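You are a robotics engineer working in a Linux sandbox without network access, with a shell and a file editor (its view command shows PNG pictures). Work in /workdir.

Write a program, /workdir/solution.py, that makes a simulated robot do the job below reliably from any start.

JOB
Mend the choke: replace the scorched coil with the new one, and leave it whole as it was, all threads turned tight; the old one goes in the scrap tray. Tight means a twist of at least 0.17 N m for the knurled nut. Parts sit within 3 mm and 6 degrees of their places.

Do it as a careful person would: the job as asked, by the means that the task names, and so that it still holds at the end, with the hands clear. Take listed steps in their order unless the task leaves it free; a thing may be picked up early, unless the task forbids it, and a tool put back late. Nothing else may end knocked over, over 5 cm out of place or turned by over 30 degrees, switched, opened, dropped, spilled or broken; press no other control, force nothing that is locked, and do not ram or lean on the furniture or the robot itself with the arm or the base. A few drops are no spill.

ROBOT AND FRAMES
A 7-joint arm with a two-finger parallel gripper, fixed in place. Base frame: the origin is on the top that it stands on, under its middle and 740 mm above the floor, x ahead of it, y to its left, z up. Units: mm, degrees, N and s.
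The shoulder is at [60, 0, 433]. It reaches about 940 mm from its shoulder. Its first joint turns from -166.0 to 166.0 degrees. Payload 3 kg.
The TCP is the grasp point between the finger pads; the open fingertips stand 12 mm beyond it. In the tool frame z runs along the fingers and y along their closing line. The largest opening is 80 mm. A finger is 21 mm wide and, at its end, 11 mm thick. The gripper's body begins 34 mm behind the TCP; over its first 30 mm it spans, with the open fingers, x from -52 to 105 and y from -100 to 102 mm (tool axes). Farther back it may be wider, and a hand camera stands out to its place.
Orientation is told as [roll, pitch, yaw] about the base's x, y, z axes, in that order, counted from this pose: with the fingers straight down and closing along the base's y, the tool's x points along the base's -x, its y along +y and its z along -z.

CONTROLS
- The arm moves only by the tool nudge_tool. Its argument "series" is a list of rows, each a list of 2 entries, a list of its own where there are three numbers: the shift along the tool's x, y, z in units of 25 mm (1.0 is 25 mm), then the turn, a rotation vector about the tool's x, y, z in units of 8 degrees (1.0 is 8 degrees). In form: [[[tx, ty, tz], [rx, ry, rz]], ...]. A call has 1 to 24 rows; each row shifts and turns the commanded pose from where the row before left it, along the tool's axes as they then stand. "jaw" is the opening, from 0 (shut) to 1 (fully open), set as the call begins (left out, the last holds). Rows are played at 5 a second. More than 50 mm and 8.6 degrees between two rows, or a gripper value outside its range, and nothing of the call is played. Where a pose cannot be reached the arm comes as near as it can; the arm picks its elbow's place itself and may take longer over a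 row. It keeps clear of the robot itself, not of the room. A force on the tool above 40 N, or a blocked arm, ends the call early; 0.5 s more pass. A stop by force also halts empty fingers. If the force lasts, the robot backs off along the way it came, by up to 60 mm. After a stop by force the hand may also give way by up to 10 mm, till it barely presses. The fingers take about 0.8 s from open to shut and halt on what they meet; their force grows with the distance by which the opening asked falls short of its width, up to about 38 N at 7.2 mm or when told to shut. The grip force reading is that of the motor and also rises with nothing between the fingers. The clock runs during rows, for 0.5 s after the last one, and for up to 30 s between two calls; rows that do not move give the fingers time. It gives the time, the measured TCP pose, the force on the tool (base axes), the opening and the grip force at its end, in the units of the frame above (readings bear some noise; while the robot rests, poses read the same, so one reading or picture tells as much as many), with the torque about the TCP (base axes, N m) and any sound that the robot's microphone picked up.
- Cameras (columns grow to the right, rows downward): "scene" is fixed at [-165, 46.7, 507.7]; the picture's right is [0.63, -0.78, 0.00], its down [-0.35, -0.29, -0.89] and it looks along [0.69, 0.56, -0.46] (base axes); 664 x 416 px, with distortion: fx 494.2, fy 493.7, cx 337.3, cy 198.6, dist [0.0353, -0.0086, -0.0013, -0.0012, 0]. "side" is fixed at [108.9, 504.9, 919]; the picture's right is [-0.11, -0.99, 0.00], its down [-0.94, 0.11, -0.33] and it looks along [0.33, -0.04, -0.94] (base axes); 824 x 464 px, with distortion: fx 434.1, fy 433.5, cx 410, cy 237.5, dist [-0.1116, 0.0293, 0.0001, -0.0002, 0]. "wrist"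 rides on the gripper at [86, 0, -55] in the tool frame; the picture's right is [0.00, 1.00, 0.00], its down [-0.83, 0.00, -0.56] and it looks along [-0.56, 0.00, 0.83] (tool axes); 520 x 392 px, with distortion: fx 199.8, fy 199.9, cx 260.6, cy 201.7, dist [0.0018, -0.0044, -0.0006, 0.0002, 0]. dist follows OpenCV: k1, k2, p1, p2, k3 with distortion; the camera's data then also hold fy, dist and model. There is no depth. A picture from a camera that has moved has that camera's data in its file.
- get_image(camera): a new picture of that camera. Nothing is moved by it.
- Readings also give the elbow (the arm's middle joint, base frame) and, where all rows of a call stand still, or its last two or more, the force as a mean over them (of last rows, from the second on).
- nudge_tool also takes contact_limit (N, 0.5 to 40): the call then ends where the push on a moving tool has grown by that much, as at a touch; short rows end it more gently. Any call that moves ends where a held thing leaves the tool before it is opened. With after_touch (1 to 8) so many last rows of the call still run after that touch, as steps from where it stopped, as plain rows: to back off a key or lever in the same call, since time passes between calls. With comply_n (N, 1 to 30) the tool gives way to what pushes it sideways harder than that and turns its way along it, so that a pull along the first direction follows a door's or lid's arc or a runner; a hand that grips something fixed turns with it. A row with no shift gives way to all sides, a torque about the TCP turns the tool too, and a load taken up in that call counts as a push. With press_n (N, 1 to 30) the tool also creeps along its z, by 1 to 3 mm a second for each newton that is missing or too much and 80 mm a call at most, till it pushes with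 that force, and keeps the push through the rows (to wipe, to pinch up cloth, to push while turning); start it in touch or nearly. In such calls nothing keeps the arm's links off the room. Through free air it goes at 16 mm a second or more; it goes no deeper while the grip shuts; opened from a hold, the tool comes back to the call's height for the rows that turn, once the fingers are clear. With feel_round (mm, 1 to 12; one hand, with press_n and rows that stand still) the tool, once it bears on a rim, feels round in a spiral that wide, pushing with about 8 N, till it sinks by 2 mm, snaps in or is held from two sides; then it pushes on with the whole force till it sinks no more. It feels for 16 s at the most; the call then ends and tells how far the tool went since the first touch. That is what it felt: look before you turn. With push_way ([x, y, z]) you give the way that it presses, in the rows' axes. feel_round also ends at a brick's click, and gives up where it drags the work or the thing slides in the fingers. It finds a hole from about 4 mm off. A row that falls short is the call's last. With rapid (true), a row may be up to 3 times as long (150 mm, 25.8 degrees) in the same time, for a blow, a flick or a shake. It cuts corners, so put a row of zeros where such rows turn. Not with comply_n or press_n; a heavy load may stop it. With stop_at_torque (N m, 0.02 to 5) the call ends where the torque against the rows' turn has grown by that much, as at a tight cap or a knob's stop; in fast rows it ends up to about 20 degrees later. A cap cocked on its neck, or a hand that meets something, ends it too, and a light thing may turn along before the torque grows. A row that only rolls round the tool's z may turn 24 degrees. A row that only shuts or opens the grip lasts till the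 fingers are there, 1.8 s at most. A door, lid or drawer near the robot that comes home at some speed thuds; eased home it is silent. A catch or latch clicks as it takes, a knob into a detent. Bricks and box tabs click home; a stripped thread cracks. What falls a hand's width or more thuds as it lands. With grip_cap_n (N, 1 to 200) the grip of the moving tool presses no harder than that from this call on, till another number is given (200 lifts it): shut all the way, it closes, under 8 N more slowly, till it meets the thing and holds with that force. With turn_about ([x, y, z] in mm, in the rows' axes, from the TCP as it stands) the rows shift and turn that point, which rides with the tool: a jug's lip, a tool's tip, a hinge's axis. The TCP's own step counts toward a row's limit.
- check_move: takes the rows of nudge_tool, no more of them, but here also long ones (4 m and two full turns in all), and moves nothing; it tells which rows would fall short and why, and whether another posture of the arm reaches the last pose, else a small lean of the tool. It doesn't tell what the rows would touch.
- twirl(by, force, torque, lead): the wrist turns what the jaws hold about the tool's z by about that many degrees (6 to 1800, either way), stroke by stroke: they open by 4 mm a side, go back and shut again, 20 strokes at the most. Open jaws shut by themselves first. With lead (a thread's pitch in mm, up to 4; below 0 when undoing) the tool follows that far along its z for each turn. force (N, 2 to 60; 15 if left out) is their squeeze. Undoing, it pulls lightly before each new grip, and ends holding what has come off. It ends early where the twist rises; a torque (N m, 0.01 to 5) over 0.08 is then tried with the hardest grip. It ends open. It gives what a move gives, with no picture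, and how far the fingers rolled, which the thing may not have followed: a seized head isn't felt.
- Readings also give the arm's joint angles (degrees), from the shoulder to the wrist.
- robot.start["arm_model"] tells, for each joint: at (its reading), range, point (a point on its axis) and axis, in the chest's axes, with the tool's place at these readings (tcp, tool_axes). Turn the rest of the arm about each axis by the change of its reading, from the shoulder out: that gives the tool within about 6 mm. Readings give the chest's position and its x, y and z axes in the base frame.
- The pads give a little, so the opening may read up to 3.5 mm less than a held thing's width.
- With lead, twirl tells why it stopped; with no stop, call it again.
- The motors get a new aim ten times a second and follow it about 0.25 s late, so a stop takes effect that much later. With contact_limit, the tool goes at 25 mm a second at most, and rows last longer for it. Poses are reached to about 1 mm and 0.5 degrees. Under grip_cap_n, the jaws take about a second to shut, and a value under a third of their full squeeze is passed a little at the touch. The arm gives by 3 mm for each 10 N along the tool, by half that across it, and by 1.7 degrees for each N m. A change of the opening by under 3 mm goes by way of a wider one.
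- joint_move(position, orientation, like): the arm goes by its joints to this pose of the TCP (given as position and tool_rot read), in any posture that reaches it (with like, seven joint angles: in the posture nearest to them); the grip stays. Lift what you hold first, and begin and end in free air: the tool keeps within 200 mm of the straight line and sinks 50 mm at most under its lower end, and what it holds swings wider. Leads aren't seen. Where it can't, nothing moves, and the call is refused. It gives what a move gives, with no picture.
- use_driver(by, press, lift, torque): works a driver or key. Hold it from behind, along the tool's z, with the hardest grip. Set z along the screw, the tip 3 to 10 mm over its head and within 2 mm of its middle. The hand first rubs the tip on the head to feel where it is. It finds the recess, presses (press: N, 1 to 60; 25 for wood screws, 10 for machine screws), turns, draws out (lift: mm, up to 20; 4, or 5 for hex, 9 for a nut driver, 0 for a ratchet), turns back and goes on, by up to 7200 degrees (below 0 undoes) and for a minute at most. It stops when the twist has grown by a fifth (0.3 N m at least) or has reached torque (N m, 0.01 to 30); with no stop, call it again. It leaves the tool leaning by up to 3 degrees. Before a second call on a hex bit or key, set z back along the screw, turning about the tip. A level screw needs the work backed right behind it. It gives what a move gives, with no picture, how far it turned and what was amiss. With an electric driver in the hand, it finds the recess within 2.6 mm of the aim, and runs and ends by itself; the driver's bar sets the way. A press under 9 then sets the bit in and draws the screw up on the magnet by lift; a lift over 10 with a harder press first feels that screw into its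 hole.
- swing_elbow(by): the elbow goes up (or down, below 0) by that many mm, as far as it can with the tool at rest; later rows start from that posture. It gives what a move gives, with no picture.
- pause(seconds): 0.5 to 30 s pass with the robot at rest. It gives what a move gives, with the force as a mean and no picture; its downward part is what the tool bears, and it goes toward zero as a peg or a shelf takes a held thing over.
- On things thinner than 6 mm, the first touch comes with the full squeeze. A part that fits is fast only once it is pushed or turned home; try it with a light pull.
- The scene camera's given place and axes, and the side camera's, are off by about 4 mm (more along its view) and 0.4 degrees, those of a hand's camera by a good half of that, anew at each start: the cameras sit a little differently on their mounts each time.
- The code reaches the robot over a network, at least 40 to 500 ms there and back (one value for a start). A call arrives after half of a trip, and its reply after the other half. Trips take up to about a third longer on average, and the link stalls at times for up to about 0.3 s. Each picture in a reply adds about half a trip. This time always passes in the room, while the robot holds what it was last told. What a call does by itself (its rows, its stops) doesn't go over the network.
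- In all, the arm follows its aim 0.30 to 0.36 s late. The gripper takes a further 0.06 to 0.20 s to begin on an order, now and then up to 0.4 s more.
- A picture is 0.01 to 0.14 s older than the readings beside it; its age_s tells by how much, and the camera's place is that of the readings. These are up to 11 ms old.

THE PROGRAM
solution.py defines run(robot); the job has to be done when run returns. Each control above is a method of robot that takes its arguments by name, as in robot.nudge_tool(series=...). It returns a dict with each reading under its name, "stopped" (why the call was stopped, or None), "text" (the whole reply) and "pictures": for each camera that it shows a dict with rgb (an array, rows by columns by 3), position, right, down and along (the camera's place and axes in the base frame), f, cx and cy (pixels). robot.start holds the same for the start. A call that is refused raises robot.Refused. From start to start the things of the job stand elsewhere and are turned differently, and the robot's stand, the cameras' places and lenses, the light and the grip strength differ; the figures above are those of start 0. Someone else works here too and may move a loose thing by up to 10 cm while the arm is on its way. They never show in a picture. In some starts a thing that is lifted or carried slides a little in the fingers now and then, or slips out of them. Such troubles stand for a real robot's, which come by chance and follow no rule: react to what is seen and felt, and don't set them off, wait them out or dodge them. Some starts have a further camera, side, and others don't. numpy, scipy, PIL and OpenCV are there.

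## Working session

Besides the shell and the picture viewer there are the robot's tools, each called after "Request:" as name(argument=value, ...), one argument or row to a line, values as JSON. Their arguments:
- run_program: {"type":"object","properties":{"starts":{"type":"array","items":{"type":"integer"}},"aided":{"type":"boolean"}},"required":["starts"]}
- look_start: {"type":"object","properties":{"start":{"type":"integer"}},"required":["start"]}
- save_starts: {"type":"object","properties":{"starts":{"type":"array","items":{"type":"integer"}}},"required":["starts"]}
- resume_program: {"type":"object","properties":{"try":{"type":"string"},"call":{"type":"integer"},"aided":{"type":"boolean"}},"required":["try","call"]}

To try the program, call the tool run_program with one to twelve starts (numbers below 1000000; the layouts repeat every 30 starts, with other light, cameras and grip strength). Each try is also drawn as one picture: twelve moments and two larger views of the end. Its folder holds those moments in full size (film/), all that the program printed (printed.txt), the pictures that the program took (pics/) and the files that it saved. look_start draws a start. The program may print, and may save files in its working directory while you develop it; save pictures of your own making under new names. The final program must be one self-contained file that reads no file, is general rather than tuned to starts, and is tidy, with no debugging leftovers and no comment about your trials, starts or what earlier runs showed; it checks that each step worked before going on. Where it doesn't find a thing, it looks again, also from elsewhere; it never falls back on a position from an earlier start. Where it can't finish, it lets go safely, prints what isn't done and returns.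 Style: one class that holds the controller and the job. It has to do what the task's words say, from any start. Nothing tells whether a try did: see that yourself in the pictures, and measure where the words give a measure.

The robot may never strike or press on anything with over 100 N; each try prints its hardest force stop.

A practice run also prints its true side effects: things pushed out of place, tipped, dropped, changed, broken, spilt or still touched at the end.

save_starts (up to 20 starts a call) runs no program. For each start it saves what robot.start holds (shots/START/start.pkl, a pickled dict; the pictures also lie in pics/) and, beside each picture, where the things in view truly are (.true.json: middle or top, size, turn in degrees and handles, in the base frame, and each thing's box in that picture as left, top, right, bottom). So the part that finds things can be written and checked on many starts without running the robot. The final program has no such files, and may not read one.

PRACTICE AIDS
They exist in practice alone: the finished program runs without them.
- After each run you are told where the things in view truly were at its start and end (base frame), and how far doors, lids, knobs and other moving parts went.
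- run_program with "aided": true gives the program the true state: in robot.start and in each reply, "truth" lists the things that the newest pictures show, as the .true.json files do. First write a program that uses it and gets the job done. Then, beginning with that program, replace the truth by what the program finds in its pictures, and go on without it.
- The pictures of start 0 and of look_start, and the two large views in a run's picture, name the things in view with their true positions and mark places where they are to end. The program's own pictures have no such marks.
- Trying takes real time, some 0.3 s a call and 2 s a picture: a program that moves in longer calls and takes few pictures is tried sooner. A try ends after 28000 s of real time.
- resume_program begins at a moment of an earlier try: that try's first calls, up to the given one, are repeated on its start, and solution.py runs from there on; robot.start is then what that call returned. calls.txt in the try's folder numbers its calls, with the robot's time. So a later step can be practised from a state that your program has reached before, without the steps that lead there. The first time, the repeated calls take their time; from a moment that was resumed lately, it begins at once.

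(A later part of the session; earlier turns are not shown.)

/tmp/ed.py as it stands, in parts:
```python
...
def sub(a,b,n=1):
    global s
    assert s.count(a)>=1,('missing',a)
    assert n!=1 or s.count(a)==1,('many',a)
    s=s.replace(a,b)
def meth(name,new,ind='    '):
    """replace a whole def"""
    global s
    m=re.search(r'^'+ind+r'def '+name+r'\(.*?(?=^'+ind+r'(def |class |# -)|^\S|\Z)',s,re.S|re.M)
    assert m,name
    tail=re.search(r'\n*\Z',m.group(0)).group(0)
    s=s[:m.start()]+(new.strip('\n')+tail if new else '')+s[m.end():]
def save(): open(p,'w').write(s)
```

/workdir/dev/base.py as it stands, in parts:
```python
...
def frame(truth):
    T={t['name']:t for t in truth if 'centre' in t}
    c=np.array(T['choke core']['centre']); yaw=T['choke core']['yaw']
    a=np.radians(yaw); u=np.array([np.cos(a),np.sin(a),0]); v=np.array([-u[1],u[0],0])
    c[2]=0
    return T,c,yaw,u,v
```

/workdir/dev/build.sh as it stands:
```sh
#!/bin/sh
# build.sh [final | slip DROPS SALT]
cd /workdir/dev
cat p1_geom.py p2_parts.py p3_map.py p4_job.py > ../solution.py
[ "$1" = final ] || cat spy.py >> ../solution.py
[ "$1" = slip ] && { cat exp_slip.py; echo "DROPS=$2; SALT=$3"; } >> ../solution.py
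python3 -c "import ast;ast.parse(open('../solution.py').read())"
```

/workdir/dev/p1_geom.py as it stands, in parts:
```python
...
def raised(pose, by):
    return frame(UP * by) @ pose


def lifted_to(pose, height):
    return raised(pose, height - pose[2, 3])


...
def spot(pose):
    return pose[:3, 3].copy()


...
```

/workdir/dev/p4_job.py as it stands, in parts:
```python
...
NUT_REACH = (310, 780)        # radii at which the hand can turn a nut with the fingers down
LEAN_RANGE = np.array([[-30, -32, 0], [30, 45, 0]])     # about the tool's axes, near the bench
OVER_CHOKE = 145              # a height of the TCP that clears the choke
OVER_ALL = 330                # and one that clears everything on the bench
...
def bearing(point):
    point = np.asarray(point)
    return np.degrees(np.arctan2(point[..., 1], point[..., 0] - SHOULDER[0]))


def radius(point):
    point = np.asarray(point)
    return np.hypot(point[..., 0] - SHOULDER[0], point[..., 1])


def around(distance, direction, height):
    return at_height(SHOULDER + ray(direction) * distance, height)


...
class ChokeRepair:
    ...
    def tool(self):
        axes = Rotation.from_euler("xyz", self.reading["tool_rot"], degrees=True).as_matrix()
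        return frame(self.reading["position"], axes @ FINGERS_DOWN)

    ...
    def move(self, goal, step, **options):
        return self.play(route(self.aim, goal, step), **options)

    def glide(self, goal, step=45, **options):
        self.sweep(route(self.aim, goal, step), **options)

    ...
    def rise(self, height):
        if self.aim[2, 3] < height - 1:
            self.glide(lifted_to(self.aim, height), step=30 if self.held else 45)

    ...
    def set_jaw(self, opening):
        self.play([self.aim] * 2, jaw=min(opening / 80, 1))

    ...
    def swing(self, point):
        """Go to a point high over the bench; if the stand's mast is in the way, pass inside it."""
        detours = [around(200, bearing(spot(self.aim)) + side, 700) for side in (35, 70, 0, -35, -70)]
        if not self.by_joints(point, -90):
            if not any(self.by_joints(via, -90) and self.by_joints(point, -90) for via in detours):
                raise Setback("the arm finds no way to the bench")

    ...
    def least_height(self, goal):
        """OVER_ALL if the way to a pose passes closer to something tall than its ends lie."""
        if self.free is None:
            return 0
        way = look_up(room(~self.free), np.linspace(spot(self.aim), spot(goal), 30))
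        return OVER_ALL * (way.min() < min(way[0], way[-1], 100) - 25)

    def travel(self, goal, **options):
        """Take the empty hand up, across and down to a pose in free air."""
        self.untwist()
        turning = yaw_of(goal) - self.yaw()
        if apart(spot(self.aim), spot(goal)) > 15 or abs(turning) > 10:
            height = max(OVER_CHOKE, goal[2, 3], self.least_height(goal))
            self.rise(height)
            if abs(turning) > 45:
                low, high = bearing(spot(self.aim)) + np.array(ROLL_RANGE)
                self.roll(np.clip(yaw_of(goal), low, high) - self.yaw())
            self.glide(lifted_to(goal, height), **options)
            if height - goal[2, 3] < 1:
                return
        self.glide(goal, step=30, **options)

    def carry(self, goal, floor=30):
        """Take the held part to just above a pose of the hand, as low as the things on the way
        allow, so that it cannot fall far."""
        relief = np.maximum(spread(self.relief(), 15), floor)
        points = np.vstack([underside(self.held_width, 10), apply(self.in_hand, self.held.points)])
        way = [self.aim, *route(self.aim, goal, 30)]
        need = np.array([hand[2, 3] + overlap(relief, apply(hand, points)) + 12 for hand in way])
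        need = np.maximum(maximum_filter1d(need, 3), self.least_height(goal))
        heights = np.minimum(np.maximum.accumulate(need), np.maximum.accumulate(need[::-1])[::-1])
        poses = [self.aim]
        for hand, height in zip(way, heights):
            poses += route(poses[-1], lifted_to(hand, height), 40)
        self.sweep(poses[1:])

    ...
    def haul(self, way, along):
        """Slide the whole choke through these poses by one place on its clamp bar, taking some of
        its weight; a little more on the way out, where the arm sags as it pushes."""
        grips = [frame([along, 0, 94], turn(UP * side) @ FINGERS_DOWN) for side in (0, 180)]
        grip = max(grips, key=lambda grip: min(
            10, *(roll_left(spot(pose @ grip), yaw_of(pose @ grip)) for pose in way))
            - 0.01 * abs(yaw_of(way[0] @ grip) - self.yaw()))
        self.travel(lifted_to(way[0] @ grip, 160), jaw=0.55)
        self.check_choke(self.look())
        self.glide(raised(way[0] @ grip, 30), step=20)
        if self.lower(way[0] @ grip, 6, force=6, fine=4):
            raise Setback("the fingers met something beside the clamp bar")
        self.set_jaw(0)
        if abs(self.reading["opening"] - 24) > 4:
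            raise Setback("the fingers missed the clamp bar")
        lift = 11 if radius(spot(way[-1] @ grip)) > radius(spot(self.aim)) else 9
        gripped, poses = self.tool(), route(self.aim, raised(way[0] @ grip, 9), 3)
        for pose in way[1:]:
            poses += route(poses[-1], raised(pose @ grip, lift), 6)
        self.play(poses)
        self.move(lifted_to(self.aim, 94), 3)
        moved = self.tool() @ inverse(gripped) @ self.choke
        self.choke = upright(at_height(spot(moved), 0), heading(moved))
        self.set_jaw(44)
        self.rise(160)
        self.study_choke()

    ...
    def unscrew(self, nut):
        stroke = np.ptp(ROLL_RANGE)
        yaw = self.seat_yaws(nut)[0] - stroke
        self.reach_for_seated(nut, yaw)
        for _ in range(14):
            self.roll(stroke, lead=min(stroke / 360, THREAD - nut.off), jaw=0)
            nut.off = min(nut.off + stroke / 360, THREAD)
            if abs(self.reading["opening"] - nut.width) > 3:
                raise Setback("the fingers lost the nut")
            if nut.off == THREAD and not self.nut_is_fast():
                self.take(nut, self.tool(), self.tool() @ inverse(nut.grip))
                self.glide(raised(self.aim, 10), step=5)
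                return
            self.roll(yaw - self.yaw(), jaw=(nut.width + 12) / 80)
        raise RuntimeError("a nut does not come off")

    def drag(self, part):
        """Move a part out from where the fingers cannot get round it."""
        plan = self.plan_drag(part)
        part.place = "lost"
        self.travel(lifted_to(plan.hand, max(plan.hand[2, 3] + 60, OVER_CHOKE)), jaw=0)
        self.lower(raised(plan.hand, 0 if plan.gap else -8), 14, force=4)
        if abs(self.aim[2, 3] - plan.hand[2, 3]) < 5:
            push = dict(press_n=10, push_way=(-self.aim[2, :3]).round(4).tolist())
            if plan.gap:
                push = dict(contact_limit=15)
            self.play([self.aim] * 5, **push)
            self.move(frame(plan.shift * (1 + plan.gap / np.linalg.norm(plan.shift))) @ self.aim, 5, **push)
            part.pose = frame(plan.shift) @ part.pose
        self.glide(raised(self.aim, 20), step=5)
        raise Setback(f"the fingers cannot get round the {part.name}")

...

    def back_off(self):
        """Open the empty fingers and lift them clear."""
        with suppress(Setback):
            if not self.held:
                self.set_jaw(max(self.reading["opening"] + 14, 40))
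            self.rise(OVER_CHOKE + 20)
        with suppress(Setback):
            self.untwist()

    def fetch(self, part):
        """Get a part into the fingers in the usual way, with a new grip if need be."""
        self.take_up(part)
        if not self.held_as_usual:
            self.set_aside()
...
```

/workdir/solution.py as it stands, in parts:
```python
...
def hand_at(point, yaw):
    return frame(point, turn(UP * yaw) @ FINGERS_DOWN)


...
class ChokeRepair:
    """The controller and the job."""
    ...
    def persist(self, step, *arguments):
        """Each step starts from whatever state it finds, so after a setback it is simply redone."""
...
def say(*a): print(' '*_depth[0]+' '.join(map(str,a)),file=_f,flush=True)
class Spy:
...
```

```bash
cd /workdir; grep -h "out of reach" runs/02[0-9]_start*/log.txt 2>/dev/null | sed 's/.*out of reach/out of reach/' | sed 's/[0-9.]\+/N/g' | cut -c1-200 | sort | uniq -c | sort -rn | head; grep -c "out of reach" runs/02[0-9]_start*/log.txt | grep -v ":0"; cat dev/spy.py | head -80; cat dev/ed.py; awk 'length>100' dev/p*.py | wc -l; awk 'length>110' dev/p*.py | wc -l
```

```text
     41 out of reach, approached as far as the arm can: row N (row N: joint N at its end (N is at the shoulder); short by N mm and N degrees)
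     30 out of reach, approached as far as the arm can: row N (row N: joint N, N at its end (N is at the shoulder); short by N mm and N degrees)
     22 out of reach, approached as far as the arm can: row N (row N: the arm would meet the robot's body; short by N mm and N degrees)
     17 out of reach, approached as far as the arm can: row N (row N: the arm would meet the robot's body; short by N mm and N degrees) stops so far: N, the hardest at N N
      6 out of reach, approached as far as the arm can: row N (row N: joint N, N at its end (N is at the shoulder); short by N mm and N degrees) stops so far: N, the hardest at N N
      3 out of reach, approached as far as the arm can: row N (row N: joint N at its end (N is at the shoulder); short by N mm and N degrees) stops so far: N, the hardest at N N
      1 out of reach, approached as far as the arm can: row N (row N: joint N at its end (N is at the shoulder); short by N mm and N degrees) stops so far: N, the hardest at N N stopped in row N: the held thi
runs/020_start25/log.txt:61
runs/020_start28/log.txt:5
runs/020_start29/log.txt:1
runs/023_start7/log.txt:17
runs/024_start29/log.txt:29
runs/028_start54/log.txt:1
runs/029_start34/log.txt:6


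# ======== DEV ONLY ========
import resource; _mem=[0]
import pickle, time, traceback, functools
np.set_printoptions(suppress=True,precision=1,linewidth=250)
_f=None; _log=[]; _depth=[0]; _job=[None]; _truth={}
def say(*a): print(' '*_depth[0]+' '.join(map(str,a)),file=_f,flush=True)
class Spy:
    def __init__(s,r): s._r=r; s.start=r.start; s.Refused=r.Refused; s.n=0; s.last=r.start
    def __getattr__(s,name):
        def call(**k):
            s.n+=1; r=getattr(s._r,name)(**k)
            for t in r.get('truth',[]):
                if 'centre' in t: _truth.setdefault(s.n,[]).append(t)
            if name=='get_image':
                j=_job[0]
                _log.append({'n':s.n,**{k:v for k,v in s.last.items() if k not in('pictures','truth','text')},'truth':r.get('truth',[]),'mount':j.mount.copy(),'choke':j.choke,'held':j.held and j.held.name,'in_hand':j.in_hand,'parts':[(p.name,p.place,p.pose,p.off) for p in j.parts]})
                say('#%d look'%s.n); return r
            s.last=r; s.note=(name,k); return r
        return call
def _d(x):
    if isinstance(x,Record): return getattr(x,'name','view')
    if isinstance(x,np.ndarray) and x.shape==(4,4): return f'<{spot(x)} {heading(x):.1f}>'
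    if isinstance(x,float): return f'{x:.2f}'
    if isinstance(x,(list,tuple)): return '['+','.join(_d(y) for y in x[:6])+']'
    return str(x)
def _err(name,pose):
    if not _truth: return ''
    T=[t for n in range(_job[0].robot.n-6*(name!='choke core'),_job[0].robot.n+1)[::-1] for t in _truth.get(n,[]) if t['name']==name]
    if not T: return 'unseen'
    t=min(T,key=lambda t:np.linalg.norm(np.array(t['centre'])-spot(pose)))
    c=apply(pose,[0,0,t['size'][2]/2])
    return f"ERR {c-t['centre']} yaw {wrap(heading(pose)-t['yaw'],180):.1f} tilt {t['tilt']}"
def _trace(name):
    f=getattr(ChokeRepair,name)
    def g(self,*a,**k):
        say('>',name,*map(_d,a)); _depth[0]+=1
        try: r=f(self,*a,**k)
        except Exception as e:
            if not hasattr(e,'_seen'): e._seen=1; say('!!',type(e).__name__,e)
            raise
        finally:
            _depth[0]-=1; m=resource.getrusage(0).ru_maxrss//1024
            if m>_mem[0]+25: _mem[0]=m; say('MEM',m,name)
        if name=='search_choke': say('  =',r and _d(r.pose),r and _err('choke core',r.pose),_sc)
        elif name=='see': say('  =',r,r and _d(a[0].pose),r and _err(a[0].name,a[0].pose),_sc)
        elif name in('on_seat','is_down'): say('  =',r,_sc)
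        elif name=='plan_grasp': say('  =',r and (spot(r.hand),round(yaw_of(r.hand)),lean_of(r.hand),r.kind,round(r.price),round(r.width),round(righting(inverse(r.hand)@r.pose)[1])))
        elif name=='locate': say('  =',[(round(merit(f),2),spot(f.pose).round().tolist(),round(tilt(f.pose))) for f in r])
        elif name=='hunt': say('  =',a[0].place,apply(inverse(self.choke),spot(a[0].pose)),round(tilt(a[0].pose)),_err(a[0].name,a[0].pose))
        elif name=='plan_drag': say('  =',spot(r.hand),lean_of(r.hand),r.shift,'push' if r.gap else 'top')
        elif name=='plan_parking': say('  =',_d(r))
        elif name=='study_choke': say('  =',_d(self.choke),_err('choke core',self.choke),_sc)
        elif name=='bring_in_reach': np.savez_compressed('map.npz',bench=self.bench,free=self.free)
        elif r is not None and name!='reach_for_seated': say('  =',_d(r))
        _sc.clear()
        return r
    setattr(ChokeRepair,name,g)
_sc=[]; _lf=[0]; _fit=fit; _col=colour_at
def fit(*a,**k):
    r=_lf[0]=_fit(*a,**k); _sc.append((round(r.score,2),r.count)); return r
def colour_at(*a):
    r=_col(*a); _sc.append('/'.join('%d'%x for x in r)); return r
_play=ChokeRepair.play
def _p(self,poses,**k):
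    want=poses[-1]
    try: return _play(self,poses,**k)
    finally:
        l=self.reading; T=self.tool()
        std=('clock','position','tool_rot','force','torque','opening','gripper_force','joint angles','elbow','joints allow','chest','mean force')
        ex=[x for x in l['text'].split('\n') if x and not x.startswith(std)]
        say(f"#{self.robot.n} {l['clock']:.0f}s n{len(poses)}",spot(T),round(self.yaw(),1),'e',spot(T)-spot(want),(T[:3,:3]@turn_between(want[:3,:3],T[:3,:3])),'F',np.array(l.get('mean force',l['force'])),'T%.2f'%l['torque'][2],'op',l['opening'],'j3',round(l['joint angles'][2]),' '.join(f'{a}={_d(b)}' for a,b in k.items()),('STOP '+l['stopped']) if l['stopped'] else '',*ex)
ChokeRepair.play=_p
for _n in 'survey study_choke scorched_leg first_bearing swing bring_in_reach search_choke see on_seat is_down plan_grasp haul drag plan_drag locate hunt plan_parking plan_slide slide take_off scrap put_on tighten unscrew lift_off pick_up set_aside insert turn_nut creep back_off let_go plan_layout'.split():
    if hasattr(ChokeRepair,_n): _trace(_n)
def run(robot):
    global _f
    _f=open('log.txt','w'); t=time.process_time()
    j=_job[0]=ChokeRepair(Spy(robot))
import re
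p='/workdir/dev/p4_job.py'; s=open(p).read()
def sub(a,b,n=1):
    global s
    assert s.count(a)>=1,('missing',a)
    assert n!=1 or s.count(a)==1,('many',a)
    s=s.replace(a,b)
def meth(name,new,ind='    '):
    """replace a whole def"""
    global s
    m=re.search(r'^'+ind+r'def '+name+r'\(.*?(?=^'+ind+r'(def |class |# -)|^\S|\Z)',s,re.S|re.M)
    assert m,name
    tail=re.search(r'\n*\Z',m.group(0)).group(0)
    s=s[:m.start()]+(new.strip('\n')+tail if new else '')+s[m.end():]
def save(): open(p,'w').write(s)
66
12
```

```bash
cd /workdir; mkdir -p dev/old6; cp dev/p*.py dev/old6/; cat > /tmp/e1.py <<'EOF'
exec(open('/workdir/dev/ed.py').read())
meth('untwist','''
    def untwist(self, cramped=False):
        """Take up the plain posture again if it is cramped, or if a joint has turned over."""
        angles = self.reading["joint angles"]
        if cramped or (angles[1] < -10 and abs(angles[2]) > 80) or abs(angles[4]) > 120:
            self.rise(OVER_ALL)
            self.swing(around(410, bearing(spot(self.aim)), 390))
''')
meth('back_off','''
    def back_off(self):
        """Call off what the arm did not reach, open the empty fingers and lift them clear."""
        cramped = "out of reach" in self.reading["text"]
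        with suppress(Setback):
            if cramped:
                self.move(self.tool(), 45)
            if not self.held:
                self.set_jaw(max(self.reading["opening"] + 14, 40))
            self.rise(OVER_CHOKE + 20)
        with suppress(Setback):
            self.untwist(cramped and not self.held)
''')
sub('''            if abs(turning) > 45:
''','''            if abs(turning) > 45 and radius(spot(self.aim)) > NUT_REACH[0]:
''')
sub('''        need = np.maximum(maximum_filter1d(need, 3), self.least_height(goal))
''','''        need = np.maximum(maximum_filter1d(need, 3), self.least_height(goal))
        need[0] = max(need[0], self.aim[2, 3])
''')
sub('''                self.glide(raised(self.aim, 10), step=5)
                return''','''                self.glide(raised(self.aim, 20), step=5)
                return''')
sub('frame([along, 0, 94], turn','frame([along, 0, CLAMP_MIDDLE], turn')
sub('lifted_to(self.aim, 94), 3)','lifted_to(self.aim, CLAMP_MIDDLE), 3)')
sub('''OVER_CHOKE = 145 ''','''CLAMP_MIDDLE = 96             # the height at which the whole choke is gripped
OVER_CHOKE = 145 ''')
save()
EOF
python3 /tmp/e1.py; grep -n "def route" -A14 dev/p4_job.py | head -20; sed -n 80,120p dev/spy.py; ls dev; sed -n 112,122p runs/029_start34/calls.txt | cut -c1-200
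```

```text
91:def route(start, goal, step):
92-    """Poses of the hand along a straight line, close enough together to be rows."""
93-    first, last = (np.r_[spot(hand), yaw_of(hand), lean_of(hand)] for hand in (start, goal))
94-    count = max(np.linalg.norm((last - first)[:3]) / step, np.linalg.norm((last - first)[3:]) / 8, 1)
95-    poses = [start]
96-    for between in np.linspace(first, last, int(np.ceil(count)) + 1)[1:]:
97-        pose = reachable(hand_at(between[:3], between[3]) @ frame(UP * 0, turn(between[4:])))
98-        leg = step_between(poses[-1], pose)
99-        shares = np.linspace(0, 1, int(np.linalg.norm(leg[3:]) / 8.4) + 2)[1:]
100-        poses += [nudged(poses[-1], leg * share) for share in shares]
101-    return poses[1:]
102-
103-
104-@cache
105-def underside(opening, spacing=5):
    j=_job[0]=ChokeRepair(Spy(robot))
    try: j.run()
    except Exception: say(traceback.format_exc()); print(traceback.format_exc()[-600:])
    finally: pickle.dump(_log,open('log.pkl','wb')); say('cpu',time.process_time()-t)
base.py
build.sh
cases.py
ed.py
exp_drop.py
exp_flip.py
exp_hand.py
exp_slip.py
exp_survey.py
lay.py
lays.py
loc.py
mc.py
mock.py
mont.py
old
old2
old3
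old4
old5
old6
ortho.py
p1_geom.py
p2_parts.py
p3_map.py
p4_job.py
rl.py
s.sh
spy.py
v.sh
vt.py
w.sh
112 233.0 s nudge_tool
113 234.1 s nudge_tool
114 236.9 s nudge_tool
115 240.4 s nudge_tool
116 241.9 s nudge_tool
117 244.8 s nudge_tool
118 246.9 s nudge_tool
119 247.9 s nudge_tool
120 249.2 s nudge_tool
121 250.3 s nudge_tool
122 251.2 s nudge_tool
```

```bash
cd /workdir; cat > dev/exp_cramp.py <<'EOF'

def run(robot):
    global _f
    _f=open('log.txt','w')
    st=dict(robot.start); st['pictures']=robot.get_image(camera='wrist')['pictures']
    sp=Spy(robot); sp.start=st
    j=_job[0]=ChokeRepair(sp)
    goal=hand_at(np.array([535.4,123.3,160]),-83.5)
    if j.tool()[2,3]>100:
        j.aim=hand_at(np.array([290.1,160,160]),27.2); j.reading=dict(j.reading,text='out of reach'); j.back_off()
    j.persist(j.travel,goal)
    say(j.reading['joint angles'])
    _f.close(); print(open('log.txt').read())
EOF
dev/build.sh; cat dev/exp_cramp.py >> solution.py
```

```text
(no output)
```

Request:
resume_program(
  try="029_start34",
  call=116,
  aided=true,
)

```text
start 34: the program ran to its end; ended at 271 s after 18 calls; force stops 1, the hardest at 40 N; side effects: none; picture: runs/030_start34/film.png
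truly, at the start (base frame, mm): choke core middle [343.0, 49.0, 57.0], turned 43.0 degrees; red choke coil middle [299.0, 8.0, 39.0], turned 43.0 degrees; spacer ring middle [299.0, 8.0, 62.0], turned 43.0 degrees; new coil middle [579.0, 32.0, 17.0], turned 33.0 degrees; spacer ring middle [343.0, 49.0, 62.0], turned 43.0 degrees; blue choke coil middle [387.0, 90.0, 39.0], turned 43.0 degrees; spacer ring middle [387.0, 90.0, 62.0], turned 43.0 degrees; iron yoke middle [343.0, 49.0, 74.0], turned 43.0 degrees; insulating bar middle [343.0, 49.0, 86.0], turned 43.0 degrees; clamp bar middle [343.0, 49.0, 96.0], turned 43.0 degrees; knurled nut middle [269.0, -20.0, 111.0], turned 43.0 degrees; knurled nut middle [418.0, 118.0, 111.0], turned 43.0 degrees; scorched coil middle [343.0, 49.0, 39.0], turned 43.0 degrees; scrap tray top [771.0, 29.0, 4.0], turned 10.0 degrees; leaflet middle [539.0, 350.0, 133.0], turned -11.0 degrees
truly, at the end (base frame, mm): choke core middle [458.0, 57.0, 57.0], turned 41.0 degrees; red choke coil middle [412.0, 17.0, 39.0], turned 40.0 degrees; spacer ring middle [412.0, 18.0, 62.0], turned 39.0 degrees; new coil middle [579.0, 32.0, 17.0], turned 33.0 degrees; spacer ring middle [458.0, 57.0, 62.0], turned 40.0 degrees; blue choke coil middle [504.0, 96.0, 39.0], turned 40.0 degrees; spacer ring middle [503.0, 96.0, 62.0], turned 43.0 degrees; iron yoke middle [458.0, 57.0, 74.0], turned 40.0 degrees; insulating bar middle [458.0, 57.0, 86.0], turned 40.0 degrees; clamp bar middle [458.0, 56.0, 96.0], turned 41.0 degrees; knurled nut middle [251.0, 92.0, 13.0], turned -142.0 degrees; knurled nut middle [535.0, 123.0, 111.0], turned 41.0 degrees; scorched coil middle [458.0, 57.0, 39.0], turned 40.0 degrees; scrap tray top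 [771.0, 29.0, 4.0], turned 10.0 degrees; leaflet middle [539.0, 350.0, 133.0], turned -11.0 degrees; scrap tray middle [771.0, 29.0, 15.0], turned 10.0 degrees
 -0.1 -0.1] T0.00 op 50.8 j3 -49 jaw=0.64  stops so far: 1, the hardest at 40 N
 #6 254s n1 [440.8 140.5 164.1] 29.8 e [-2.2  0.2 -0.9] [ 0.3 -0.3  2.9] F [-0.4  1.   0. ] T0.00 op 50.8 j3 -50   stops so far: 1, the hardest at 40 N
 #7 255s n4 [439.7 139.6 183.3] 32.1 e [  -1.5   -0.9 -146.7] [-0.  -0.5  1. ] F [ 0.4 -0.1 -0.3] T-0.01 op 50.8 j3 -53   out of reach, approached as far as the arm can: row 1 (row 1: joint 6, 7 at its end (1 is at the shoulder); short by 22.0 mm and 1.0 degrees) stops so far: 1, the hardest at 40 N
MEM 95 back_off
#8 256s n3 [437.8 138.6 191.4] 32.1 e [  -3.4   -1.9 -138.6] [ 0.4 -0.8  1. ] F [ 1.1  0.2 -0.8] T0.02 op 50.8 j3 -55   out of reach, approached as far as the arm can: row 1 (row 1: joint 6, 7 at its end (1 is at the shoulder); short by 32.0 mm and 1.0 degrees) stops so far: 1, the hardest at 40 N
> back_off
 #9 257s n2 [435.9 135.7 136. ] 33.1 e [ -1.9  -2.9 -55.4] [ 0.4 -0.8  1.2] F [ 0.1 -0.2 -0.7] T0.05 op 50.8 j3 -43   stops so far: 1, the hardest at 40 N
 #10 258s n2 [435.8 135.8 135.9] 33.1 e [ -2.   -2.8 -55.5] [ 0.1 -1.2  1.1] F [-0.2 -0.   0.2] T-0.03 op 65.0 j3 -43 jaw=0.81  stops so far: 1, the hardest at 40 N
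 #11 260s n4 [434.  134.8 212. ] 33.1 e [  -3.8   -3.8 -118. ] [ 0.5 -1.3  1.2] F [-0.7  0.1  0.5] T-0.03 op 65.0 j3 -57   out of reach, approached as far as the arm can: row 3 (row 3: joint 6, 7 at its end (1 is at the shoulder); short by 29.0 mm and 0.0 degrees) stops so far: 1, the hardest at 40 N
#12 261s n1 [433.5 134.1 216.9] 33.1 e [  -4.3   -4.5 -113.1] [ 0.9 -1.7  1.1] F [ 0.6 -1.3  0. ] T0.03 op 65.0 j3 -58   out of reach, approached as far as the arm can: row 1 (row 1: joint 6, 7 at its end (1 is at the shoulder); short by 30.0 mm and 0.0 degrees) stops so far: 1, the hardest at 40 N
> back_off
 #13 262s n3 [431.8 131.4 102.7] 34.1 e [  -1.7   -2.7 -114.2] [ 0.6 -2.   1.2] F [0.3 0.  0.1] T0.02 op 65.0 j3 -15   stops so far: 1, the hardest at 40 N
 #14 264s n2 [432.8 130.8 102.7] 34.1 e [  -0.7   -3.3 -114.2] [ 0.6 -2.   1.2] F [-0.  -0.2 -0.3] T-0.02 op 79.4 j3 -15 jaw=0.99  stops so far: 1, the hardest at 40 N
 #15 265s n3 [428.3 128.6 215.7] 34.1 e [  -5.2   -5.5 -114.3] [ 0.9 -1.9  1.2] F [-1.   0.1  0.5] T-0.03 op 79.4 j3 -60   stops so far: 1, the hardest at 40 N
> swing [445.9 138.5 390. ]
#17 271s n6 [535.3 124.1 160.9] -83.5 e [-0.1  0.8  0.9] [-0.2 -0.   0.1] F [ 0.9 -0.5  0.2] T-0.01 op 79.4 j3 0   stops so far: 1, the hardest at 40 N
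[14.6, 21.1, 0.0, 138.3, -0.6, 20.7, 98.7]
```

Request:
resume_program(
  try="029_start34",
  call=118,
  aided=true,
)

```text
start 34: the program ran to its end; ended at 267 s after 14 calls; force stops 0; side effects: none; picture: runs/031_start34/film.png
truly, at the start (base frame, mm): choke core middle [343.0, 49.0, 57.0], turned 43.0 degrees; red choke coil middle [299.0, 8.0, 39.0], turned 43.0 degrees; spacer ring middle [299.0, 8.0, 62.0], turned 43.0 degrees; new coil middle [579.0, 32.0, 17.0], turned 33.0 degrees; spacer ring middle [343.0, 49.0, 62.0], turned 43.0 degrees; blue choke coil middle [387.0, 90.0, 39.0], turned 43.0 degrees; spacer ring middle [387.0, 90.0, 62.0], turned 43.0 degrees; iron yoke middle [343.0, 49.0, 74.0], turned 43.0 degrees; insulating bar middle [343.0, 49.0, 86.0], turned 43.0 degrees; clamp bar middle [343.0, 49.0, 96.0], turned 43.0 degrees; knurled nut middle [269.0, -20.0, 111.0], turned 43.0 degrees; knurled nut middle [418.0, 118.0, 111.0], turned 43.0 degrees; scorched coil middle [343.0, 49.0, 39.0], turned 43.0 degrees; scrap tray top [771.0, 29.0, 4.0], turned 10.0 degrees; leaflet middle [539.0, 350.0, 133.0], turned -11.0 degrees
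truly, at the end (base frame, mm): choke core middle [458.0, 57.0, 57.0], turned 41.0 degrees; red choke coil middle [412.0, 17.0, 39.0], turned 40.0 degrees; spacer ring middle [412.0, 18.0, 62.0], turned 39.0 degrees; new coil middle [579.0, 32.0, 17.0], turned 33.0 degrees; spacer ring middle [458.0, 57.0, 62.0], turned 40.0 degrees; blue choke coil middle [504.0, 96.0, 39.0], turned 40.0 degrees; spacer ring middle [503.0, 96.0, 62.0], turned 43.0 degrees; iron yoke middle [458.0, 57.0, 74.0], turned 40.0 degrees; insulating bar middle [458.0, 57.0, 86.0], turned 40.0 degrees; clamp bar middle [458.0, 56.0, 96.0], turned 41.0 degrees; knurled nut middle [251.0, 92.0, 13.0], turned -142.0 degrees; knurled nut middle [535.0, 123.0, 111.0], turned 41.0 degrees; scorched coil middle [458.0, 57.0, 39.0], turned 40.0 degrees; scrap tray top [771.0, 29.0, 4.0], turned 10.0 degrees; leaflet middle [539.0, 350.0, 133.0], turned -11.0 degrees; scrap tray middle [771.0, 29.0, 15.0], turned 10.0 degrees
0.3 e [ -34.1   11.4 -125.6] [-2.8 -4.  22.3] F [-0.6  0.3 -0.3] T-0.02 op 50.8 j3 -82   out of reach, approached as far as the arm can: row 1 (row 1: joint 6, 7 at its end (1 is at the shoulder); short by 41.0 mm and 5.0 degrees) stops so far: 1, the hardest at 40 N
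MEM 95 back_off
#4 251s n3 [250.8 172.2 206.6] 30.3 e [ -34.5   10.5 -123.4] [ 0.9 -7.4 22.5] F [ 0.   0.2 -0.2] T-0.02 op 50.8 j3 -83   out of reach, approached as far as the arm can: row 1 (row 1: joint 6, 7 at its end (1 is at the shoulder); short by 38.0 mm and 0.0 degrees) stops so far: 1, the hardest at 40 N
> back_off
 #5 252s n3 [220.5 169.4 160.6] 53.2 e [-30.3  -2.8 -46. ] [ 1.1 -7.8 22.5] F [-0.5  0.3  0.7] T0.00 op 50.8 j3 -70   stops so far: 1, the hardest at 40 N
 #6 253s n2 [220.4 169.4 160.7] 53.2 e [-30.4  -2.8 -45.9] [ 1.2 -7.7 22.5] F [-0.2  0.3  0.1] T-0.01 op 65.0 j3 -70 jaw=0.81  stops so far: 1, the hardest at 40 N
 #7 255s n3 [214.6 167.1 210.2] 53.2 e [ -36.2   -5.1 -119.8] [ 1.3 -7.8 22.5] F [-1.  -0.2  1. ] T0.04 op 65.0 j3 -84   out of reach, approached as far as the arm can: row 2 (row 2: joint 6, 7 at its end (1 is at the shoulder); short by 32.0 mm and 0.0 degrees) stops so far: 1, the hardest at 40 N
#8 256s n1 [213.8 166.3 212.9] 53.2 e [ -37.    -5.9 -117.1] [ 1.5 -8.  22.9] F [ 0.2 -0.5  0.7] T0.00 op 65.0 j3 -85   out of reach, approached as far as the arm can: row 1 (row 1: joint 6, 7 at its end (1 is at the shoulder); short by 38.0 mm and 0.0 degrees) stops so far: 1, the hardest at 40 N
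> back_off
 #9 257s n5 [201.1 156.3 114.5] 77.2 e [-12.7 -10.  -98.4] [ 3.8 -9.3 18.7] F [-0.6  0.1 -0.2] T0.01 op 65.0 j3 -58   out of reach, approached as far as the arm can: row 5 (row 5: the arm would meet the robot's body; short by 20.0 mm and 5.0 degrees) stops so far: 1, the hardest at 40 N
 #10 259s n2 [201.1 156.2 114.5] 77.2 e [-12.7 -10.1 -98.4] [ 3.8 -9.3 18.7] F [-0.2  0.2 -0.1] T-0.01 op 78.8 j3 -58 jaw=0.99  stops so far: 1, the hardest at 40 N
 #11 260s n3 [186.2 145.9 210.3] 77.2 e [ -27.6  -20.4 -119.7] [ 3.9 -9.3 18.7] F [0.4 0.6 0.1] T-0.02 op 78.8 j3 -81   out of reach, approached as far as the arm can: row 3 (row 3: joint 6, 7 at its end (1 is at the shoulder); short by 19.0 mm and 0.0 degrees) stops so far: 1, the hardest at 40 N
> swing [338.4 301.  390. ]
#13 267s n8 [533.8 122.1 160.7] -83.5 e [-1.6 -1.2  0.7] [-0.1 -0.  -0.1] F [ 0.5 -0.9  0.3] T0.00 op 78.8 j3 -9   stops so far: 1, the hardest at 40 N
[25.0, 21.3, -9.2, 138.5, 9.2, 20.7, 91.5]
```

```bash
cd /workdir; for r in 020_start25 020_start28 020_start29 023_start7 024_start29 028_start54; do echo "=== $r"; grep -m3 -B1 -A5 "out of reach" runs/$r/log.txt | cut -c1-290 | sed 's/approached as far as the arm can//; s/(1 is at the shoulder)//; s/stops so far.*//'; done; grep -n "short" dev/old*/p4_job.py | cut -c1-200
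```

```text
=== 020_start25
    = <[360. 140.   0.] -26.8>
  #153 461s n21 [346.4 166.8  65.2] -11.8 e [-11.   26.4  -8. ] [-1.9  7.3 21.9] F [ 0.9  0.9 -0.2] T0.04 op 26.3 j3 -47   out of reach, : row 19 (row 19: joint 5 at its end ; short by 9.0 mm and 7.0 degrees)
  !! InterruptedError the arm was stopped on its way
> back_off
 #154 463s n5 [348.9 167.1 146.1] -11.8 e [  0.1   7.9 -18.9] [-4.6  8.1  6.5] F [-0.1  0.3 -0.1] T0.02 op 26.3 j3 -66   out of reach, : row 5 (row 5: the arm would meet the robot's body; short by 17.0 mm and 7.0 degrees)
> take_off knurled nut
 > set_aside
  #155 464s n8 [345.3 164.7 117.1] -11.8 e [-12.1  24.3  41.5] [ 0.3  2.8 21.7] F [ 0.4  0.4 -1. ] T0.01 op 26.3 j3 -57   out of reach, : row 2 (row 2: joint 5 at its end ; short by 25.0 mm and 0.0 degrees)
  !! InterruptedError the arm was stopped on its way
> back_off
 #156 466s n2 [349.6 166.  148.7] -11.8 e [  0.8   6.8 -16.3] [-4.6  8.   6.5] F [ 0.1 -0.1 -0.6] T0.00 op 26.3 j3 -66   out of reach, : row 2 (row 2: the arm would meet the robot's body; short by 22.0 mm and 0.0 degrees)
> take_off knurled nut
 > set_aside
=== 020_start28
    = True <[552.6 330.9   0. ] 23.5> ERR [-0.4 -0.1 -0. ] yaw -0.5 tilt 0 [(0.75, 161), '53/64/69', (0.59, 161), '55/66/71', (0.51, 161), '56/68/73', (0.75, 161), '53/64/69']
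  #168 484s n19 [495.6 306.7  24.5] 23.5 e [0.8 1.  7.6] [-0.4  0.2 -0.2] F [-0.4 -0.1  0.4] T-0.01 op 39.7 j3 -18 contact_limit=5  out of reach, : row 18 (row 18: joint 6 at its end ; short by 5.0 mm and 0.0 degrees)
  #169 486s n2 [495.7 306.6  24.6] 23.5 e [0.9 0.9 5.7] [-0.4  0.1 -0.1] F [ 0.  -0.3  0.7] T-0.01 op 25.7 j3 -18 jaw=0.00 
 > set_aside
  > plan_parking iron yoke <[-41.5   0.   52. ] 180.0> [494.8 305.7  18.9] [23.52]
    = <[410. 100.   0.] 23.5>
  !! InterruptedError the hand is askew
--
 > set_aside
  #175 497s n15 [479.4 279.9  93.7] 23.5 e [126.2 204.6 -29.9] [-2.1  9.  -0.2] F [ 0.3  0.6 -1.8] T0.07 op 25.7 j3 -18   out of reach, : row 4 (row 4: joint 6 at its end ; short by 14.0 mm and 0.0 degrees) 
  !! InterruptedError the arm was stopped on its way
> back_off
 #176 498s n3 [477.  279.7 166.8] 23.5 e [ 5.6 10.7  1.8] [-0.5  0.3 -0.3] F [-0.7  0.7 -4.5] T0.01 op 25.7 j3 -22   
> take_off iron yoke
 > set_aside
  #177 500s n14 [478.5 281.2  89.2] 23.4 e [125.3 205.9 -34.4] [-2.4  9.  -0.2] F [-0.2 -0.2 -0.4] T0.01 op 25.7 j3 -17   out of reach, : row 3 (row 3: joint 6 at its end ; short by 5.0 mm and 0.0 degrees) 
  !! InterruptedError the arm was stopped on its way
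> back_off
 #178 501s n3 [478.6 280.6 170.4] 23.4 e [2.7 3.  5.4] [-0.3  0.3 -0. ] F [-0.2  0.  -4.1] T0.02 op 25.4 j3 -21   
> take_off iron yoke
 > set_aside
=== 020_start29
  #353 788s n2 [391.9 259.1 103.2] 210.5 e [ 3.1 -0.1  0.5] [-0.1 -0.2 -0. ] F [-0.5 -0.1 -0.1] T-0.01 op 38.1 j3 52 jaw=0.48 
  #354 789s n19 [390.8 260.4  92.3] 210.5 e [ 2.   1.2 74.6] [-0.  -0.2  0.1] F [-0.3 -0.4 -0.6] T0.01 op 38.1 j3 45 contact_limit=5  out of reach, : row 3 (row 3: joint 5 at its end ; short by 3.0 mm and 0.0 degrees)
  !! InterruptedError the fingers came down on something at the knurled nut
> back_off
 #355 790s n2 [390.9 260.2  92.3] 210.5 e [1.9 1.  3.9] [-0.1 -0.1  0.1] F [ 0.  -0.   0.1] T0.01 op 52.2 j3 45 jaw=0.65 
 #356 791s n2 [390.1 261.4 167.9] 210.5 e [1.1 2.2 2.9] [-0.1 -0.  -0. ] F [-0.3 -0.2  0.9] T0.01 op 52.2 j3 57  
> put_on knurled nut
=== 023_start7
   #258 686s n8 [ 168.5 -101.8  147.9] 119.1 e [ 1.4 -0.6  2.9] [0.1 0.4 0.1] F [-0.1  0.1 -0.4] T0.02 op 0.0 j3 6 jaw=0  
   #259 690s n24 [ 167.2 -101.2   94.8] 119.7 e [ 0.1  0.  40.6] [3.5 3.8 0. ] F [ 0.3 -0.3  0.6] T-0.02 op 0.0 j3 9 contact_limit=4  out of reach, : row 12 (row 12: the arm would meet the robot's body; short by 5.0 mm and 1.0 degrees) 
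   #260 691s n4 [ 167.2 -101.8  114.4] 119.4 e [ 0.1 -0.6  6.9] [0.4 0.6 0.1] F [ 0.7 -1.1  0.4] T-0.01 op 0.0 j3 10   
   !! InterruptedError the fingers cannot get round the scorched coil
> back_off
 #261 693s n2 [ 167.3 -101.9  114.1] 119.4 e [ 0.1 -0.2  1.1] [0.1 0.1 0. ] F [ 0.4 -0.   0.3] T0.00 op 40.0 j3 10 jaw=0.50  
 #262 694s n2 [ 167.2 -102.9  166.9] 119.1 e [ 0.  -1.2  1.9] [ 0.2  0.  -0. ] F [ 0.3 -0.7  0.2] T0.03 op 40.0 j3 11   
--
   #275 736s n8 [ 167.3 -100.8  145.5] -60.9 e [0.2 0.4 0.5] [ 0.  -0.   0.2] F [ 0.8  0.5 -0.4] T-0.02 op 0.0 j3 -23 jaw=0  
   #276 740s n23 [ 167.5 -100.9   93.9] -60.3 e [ 0.4  0.3 39.2] [3.4 3.8 0.1] F [ 0.3  0.2 -0.2] T0.00 op 0.0 j3 -12 contact_limit=4  out of reach, : row 12 (row 12: the arm would meet the robot's body; short by 4.0 mm and 1.0 degrees) 
   #277 741s n4 [ 167.5 -101.5  112.4] -60.6 e [ 0.4 -0.4  4.6] [0.4 0.7 0.2] F [-0.4 -0.2  0.1] T0.02 op 0.0 j3 -18   
   !! InterruptedError the fingers cannot get round the scorched coil
> back_off
 #278 743s n2 [ 168.6 -101.4  113.3] -60.5 e [1.2 0.  1.8] [0.  0.2 0.1] F [2.7 1.3 2.2] T0.03 op 39.5 j3 -18 jaw=0.50  
 #279 744s n2 [ 167.4 -103.5  166.1] -60.8 e [-0.  -2.1  1.1] [-0.  0. -0.] F [-0.3 -0.3 -0.3] T0.00 op 40.1 j3 -26   
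--
  #313 841s n9 [175.3 -90.2 146.9] 24.5 e [0.1 0.5 1.9] [-0.1 -0.2 -0. ] F [-0.8  0.2 -0.9] T0.01 op 48.0 j3 17 jaw=0.60  
  #314 842s n3 [175.3 -90.3 140.2] 24.1 e [ 0.1  0.4 18.5] [ 1.8  1.6 -0. ] F [ 0.2  0.5 -0.1] T0.04 op 48.0 j3 16 jaw=0.60  out of reach, : row 2 (row 2: the arm would meet the robot's body; short by 8.0 mm and 1.0 degrees) 
  !! InterruptedError the arm was stopped on its way
> back_off
 #315 844s n2 [175.3 -90.2 140.2] 24.1 e [ 0.1  0.4 10.6] [0.8 0.8 0. ] F [ 0.1 -0.1  0.1] T0.02 op 61.8 j3 16 jaw=0.78  
 #316 844s n1 [174.6 -93.  174. ] 24.9 e [-0.6 -2.4  9. ] [0.8 0.6 0.1] F [ 0.9 -0.1 -0.1] T0.00 op 61.8 j3 18   
> scrap scorched coil
=== 024_start29
 > hunt insulating bar
  #603 1830s n4 [519.1 529.  166.4] 212.9 e [ 0.2 -0.6  0.5] [  6.2  10.5 -21.3] F [ 0.3 -0.6  0.7] T-0.05 op 40.3 j3 98   out of reach, : row 3 (row 3: joint 2, 7 at its end ; short by 1.0 mm and 4.0 degrees)
  #604 1832s n5 [519.7 531.2 166.5] 221.4 e [-0.3  1.2  1.5] [ 22.7  -6.5 -20.5] F [0.2 0.  1. ] T0.00 op 80.0 j3 96 jaw=1  out of reach, : row 2 (row 2: joint 2, 7 at its end ; short by 2.0 mm and 7.0 degrees)
  !! InterruptedError the arm was stopped on its way
> back_off
 #605 1834s n2 [519.7 531.2 166.4] 221.4 e [0.4 1.5 0.9] [ 5.8 -1.1 -7.9] F [ 0.1  0.1 -0. ] T0.00 op 80.0 j3 96 jaw=1 
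> put_on insulating bar
 > hunt insulating bar
  #606 1836s n3 [519.2 533.9 166.8] 229.8 e [-0.8  3.9  1.8] [ 16.8  -4.2 -17.3] F [-1.3 -0.4 -0.7] T-0.03 op 80.0 j3 94 jaw=1  out of reach, : row 2 (row 2: joint 2, 7 at its end ; short by 2.0 mm and 8.0 degrees)
  !! InterruptedError the arm was stopped on its way
> back_off
 #607 1838s n2 [519.1 534.  166.8] 229.8 e [-0.7  4.1  1.6] [ 11.1  -2.8 -13.1] F [-0.2 -0.1 -0.1] T0.03 op 80.0 j3 94 jaw=1 
> put_on insulating bar
 > hunt insulating bar
=== 028_start54
  #319 look
  #320 782s n4 [255.8 420.6 329.7] 250.1 e [ 0.8  0.5 -0.3] [-0.2 -0.  -5.1] F [-1.   0.4  0.1] T-0.03 op 79.9 j3 -100   out of reach, : row 4 (row 4: joint 1, 7 at its end ; short by 1.0 mm and 5.0 degrees)
  #321 783s n1 [255.9 420.6 329.7] 250.1 e [ 0.9  0.6 -0.3] [-0.2 -0.  -5.4] F [-0.3  0.6 -0.6] T0.02 op 79.9 j3 -100 jaw=1 
  #322 look
  > locate scorched coil [view,view,view,view] [171.1 508.    0. ] 350
  MEM 371 locate
    = [(0.33, [419.0, 278.0, 17.0], 58), (0.31, [383.0, 314.0, 36.0], 96)]
dev/old/p4_job.py:100:            short = re.search(r"out of reach\D*(\d+)", self.reading["text"])
dev/old/p4_job.py:103:            elif short:
dev/old/p4_job.py:104:                self.aim, self.doubt = batch[int(short.group(1)) - 1], 4.0
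dev/old/p4_job.py:109:            if self.reading["stopped"] or short:
dev/old2/p4_job.py:185:            short = re.search(r"out of reach\D*(\d+)", self.reading["text"])
dev/old2/p4_job.py:188:            elif short:
dev/old2/p4_job.py:189:                self.aim, self.doubt = batch[int(short.group(1)) - 1], 4.0
dev/old2/p4_job.py:194:            if self.reading["stopped"] or short:
dev/old2/p4_job.py:638:        bring both nuts within reach by a short and clear way."""
dev/old3/p4_job.py:198:            short = re.search(r"out of reach\D*(\d+)", self.reading["text"])
dev/old3/p4_job.py:201:            elif short:
dev/old3/p4_job.py:202:                self.aim, self.doubt = batch[int(short.group(1)) - 1], 4.0
dev/old3/p4_job.py:207:            if self.reading["stopped"] or short:
dev/old3/p4_job.py:687:        bring both nuts within reach by a short and clear way."""
dev/old4/p4_job.py:210:            short = re.search(r"out of reach\D*(\d+)", self.reading["text"])
dev/old4/p4_job.py:212:                not short and "press_n" not in options
dev/old4/p4_job.py:216:            elif short:
dev/old4/p4_job.py:217:                self.aim, self.doubt = batch[int(short.group(1)) - 1], 4.0
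dev/old4/p4_job.py:222:            if stopped or short:
dev/old4/p4_job.py:766:        bring both nuts within reach by a short and clear way."""
dev/old5/p4_job.py:210:            short = re.search(r"out of reach\D*(\d+)", self.reading["text"])
dev/old5/p4_job.py:212:                not short and "press_n" not in options
dev/old5/p4_job.py:216:            elif short:
dev/old5/p4_job.py:217:                self.aim, self.doubt = batch[int(short.group(1)) - 1], 4.0
dev/old5/p4_job.py:222:            if stopped or short:
dev/old5/p4_job.py:774:        bring both nuts within reach by a short and clear way."""
dev/old6/p4_job.py:210:            short = re.search(r"out of reach\D*(\d+)", self.reading["text"])
dev/old6/p4_job.py:213:            elif short:
dev/old6/p4_job.py:214:                self.aim, self.doubt = batch[int(short.group(1)) - 1], 4.0
dev/old6/p4_job.py:219:            if self.reading["stopped"] or short:
dev/old6/p4_job.py:775:        bring both nuts within reach by a short and clear way."""
```

```bash
cd /workdir; cut -c1-300 runs/030_start34/log.txt | sed 's/approached as far as the arm can//; s/(1 is at the shoulder)//; s/stops so far.*//'; echo;  cut -c1-300 runs/031_start34/log.txt | sed 's/approached as far as the arm can//; s/(1 is at the shoulder)//; s/stops so far.*//'
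```

```text
#1 244s n3 [250.8 176.1 160.6] 262.8 e [ 0.  -0.2  0.6] [ 0.2  0.2 -0.3] F [-0.1 -0.4 -0.3] T-0.02 op 37.2 j3 -39   
#3 251s n44 [443.  140.3 159.5] 26.7 e [-92.4  17.   -0.5] [ -4.8  -2.1 113.3] F [ 0.3 -1.1  0. ] T0.01 op 37.2 j3 -50   out of reach, : row 6 (row 6: joint 6, 7 at its end ; short by 3.0 mm and 3.0 degrees) 
> back_off
 #4 252s n1 [441.3 139.7 158.4] 29.8 e [-1.7 -0.6 -1.1] [-0.1  0.1  2.9] F [ 0.4  0.9 -0.5] T0.02 op 37.2 j3 -49   
 #5 253s n2 [440.9 140.7 159. ] 29.8 e [-2.1  0.4 -0.5] [ 0.3 -0.3  2.9] F [-0.3 -0.1 -0.1] T0.00 op 50.8 j3 -49 jaw=0.64  
 #6 254s n1 [440.8 140.5 164.1] 29.8 e [-2.2  0.2 -0.9] [ 0.3 -0.3  2.9] F [-0.4  1.   0. ] T0.00 op 50.8 j3 -50   
 #7 255s n4 [439.7 139.6 183.3] 32.1 e [  -1.5   -0.9 -146.7] [-0.  -0.5  1. ] F [ 0.4 -0.1 -0.3] T-0.01 op 50.8 j3 -53   out of reach, : row 1 (row 1: joint 6, 7 at its end ; short by 22.0 mm and 1.0 degrees) 
MEM 95 back_off
#8 256s n3 [437.8 138.6 191.4] 32.1 e [  -3.4   -1.9 -138.6] [ 0.4 -0.8  1. ] F [ 1.1  0.2 -0.8] T0.02 op 50.8 j3 -55   out of reach, : row 1 (row 1: joint 6, 7 at its end ; short by 32.0 mm and 1.0 degrees) 
> back_off
 #9 257s n2 [435.9 135.7 136. ] 33.1 e [ -1.9  -2.9 -55.4] [ 0.4 -0.8  1.2] F [ 0.1 -0.2 -0.7] T0.05 op 50.8 j3 -43   
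 #10 258s n2 [435.8 135.8 135.9] 33.1 e [ -2.   -2.8 -55.5] [ 0.1 -1.2  1.1] F [-0.2 -0.   0.2] T-0.03 op 65.0 j3 -43 jaw=0.81  
 #11 260s n4 [434.  134.8 212. ] 33.1 e [  -3.8   -3.8 -118. ] [ 0.5 -1.3  1.2] F [-0.7  0.1  0.5] T-0.03 op 65.0 j3 -57   out of reach, : row 3 (row 3: joint 6, 7 at its end ; short by 29.0 mm and 0.0 degrees) 
#12 261s n1 [433.5 134.1 216.9] 33.1 e [  -4.3   -4.5 -113.1] [ 0.9 -1.7  1.1] F [ 0.6 -1.3  0. ] T0.03 op 65.0 j3 -58   out of reach, : row 1 (row 1: joint 6, 7 at its end ; short by 30.0 mm and 0.0 degrees) 
> back_off
 #13 262s n3 [431.8 131.4 102.7] 34.1 e [  -1.7   -2.7 -114.2] [ 0.6 -2.   1.2] F [0.3 0.  0.1] T0.02 op 65.0 j3 -15   
 #14 264s n2 [432.8 130.8 102.7] 34.1 e [  -0.7   -3.3 -114.2] [ 0.6 -2.   1.2] F [-0.  -0.2 -0.3] T-0.02 op 79.4 j3 -15 jaw=0.99  
 #15 265s n3 [428.3 128.6 215.7] 34.1 e [  -5.2   -5.5 -114.3] [ 0.9 -1.9  1.2] F [-1.   0.1  0.5] T-0.03 op 79.4 j3 -60   
> swing [445.9 138.5 390. ]
#17 271s n6 [535.3 124.1 160.9] -83.5 e [-0.1  0.8  0.9] [-0.2 -0.   0.1] F [ 0.9 -0.5  0.2] T-0.01 op 79.4 j3 0   
[14.6, 21.1, 0.0, 138.3, -0.6, 20.7, 98.7]

> back_off
 #1 248s n5 [251.2 172.9 203.7] 30.3 e [-0.5 -0.8  0.2] [ 8.  -8.8  0.7] F [-0.5  0.7  0.7] T-0.01 op 37.1 j3 -82   out of reach, : row 1 (row 1: joint 6, 7 at its end ; short by 7.0 mm and 5.0 degrees) 
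 #2 249s n2 [251.2 172.9 203.6] 30.3 e [-34.1  11.2  38.2] [-2.8 -4.  22.3] F [-0.  -0.1  0.1] T0.00 op 50.8 j3 -82 jaw=0.64  
 #3 250s n4 [251.2 173.1 204.4] 30.3 e [ -34.1   11.4 -125.6] [-2.8 -4.  22.3] F [-0.6  0.3 -0.3] T-0.02 op 50.8 j3 -82   out of reach, : row 1 (row 1: joint 6, 7 at its end ; short by 41.0 mm and 5.0 degrees) 
MEM 95 back_off
#4 251s n3 [250.8 172.2 206.6] 30.3 e [ -34.5   10.5 -123.4] [ 0.9 -7.4 22.5] F [ 0.   0.2 -0.2] T-0.02 op 50.8 j3 -83   out of reach, : row 1 (row 1: joint 6, 7 at its end ; short by 38.0 mm and 0.0 degrees) 
> back_off
 #5 252s n3 [220.5 169.4 160.6] 53.2 e [-30.3  -2.8 -46. ] [ 1.1 -7.8 22.5] F [-0.5  0.3  0.7] T0.00 op 50.8 j3 -70   
 #6 253s n2 [220.4 169.4 160.7] 53.2 e [-30.4  -2.8 -45.9] [ 1.2 -7.7 22.5] F [-0.2  0.3  0.1] T-0.01 op 65.0 j3 -70 jaw=0.81  
 #7 255s n3 [214.6 167.1 210.2] 53.2 e [ -36.2   -5.1 -119.8] [ 1.3 -7.8 22.5] F [-1.  -0.2  1. ] T0.04 op 65.0 j3 -84   out of reach, : row 2 (row 2: joint 6, 7 at its end ; short by 32.0 mm and 0.0 degrees) 
#8 256s n1 [213.8 166.3 212.9] 53.2 e [ -37.    -5.9 -117.1] [ 1.5 -8.  22.9] F [ 0.2 -0.5  0.7] T0.00 op 65.0 j3 -85   out of reach, : row 1 (row 1: joint 6, 7 at its end ; short by 38.0 mm and 0.0 degrees) 
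> back_off
 #9 257s n5 [201.1 156.3 114.5] 77.2 e [-12.7 -10.  -98.4] [ 3.8 -9.3 18.7] F [-0.6  0.1 -0.2] T0.01 op 65.0 j3 -58   out of reach, : row 5 (row 5: the arm would meet the robot's body; short by 20.0 mm and 5.0 degrees) 
 #10 259s n2 [201.1 156.2 114.5] 77.2 e [-12.7 -10.1 -98.4] [ 3.8 -9.3 18.7] F [-0.2  0.2 -0.1] T-0.01 op 78.8 j3 -58 jaw=0.99  
 #11 260s n3 [186.2 145.9 210.3] 77.2 e [ -27.6  -20.4 -119.7] [ 3.9 -9.3 18.7] F [0.4 0.6 0.1] T-0.02 op 78.8 j3 -81   out of reach, : row 3 (row 3: joint 6, 7 at its end ; short by 19.0 mm and 0.0 degrees) 
> swing [338.4 301.  390. ]
#13 267s n8 [533.8 122.1 160.7] -83.5 e [-1.6 -1.2  0.7] [-0.1 -0.  -0.1] F [ 0.5 -0.9  0.3] T0.00 op 78.8 j3 -9   
[25.0, 21.3, -9.2, 138.5, 9.2, 20.7, 91.5]
```

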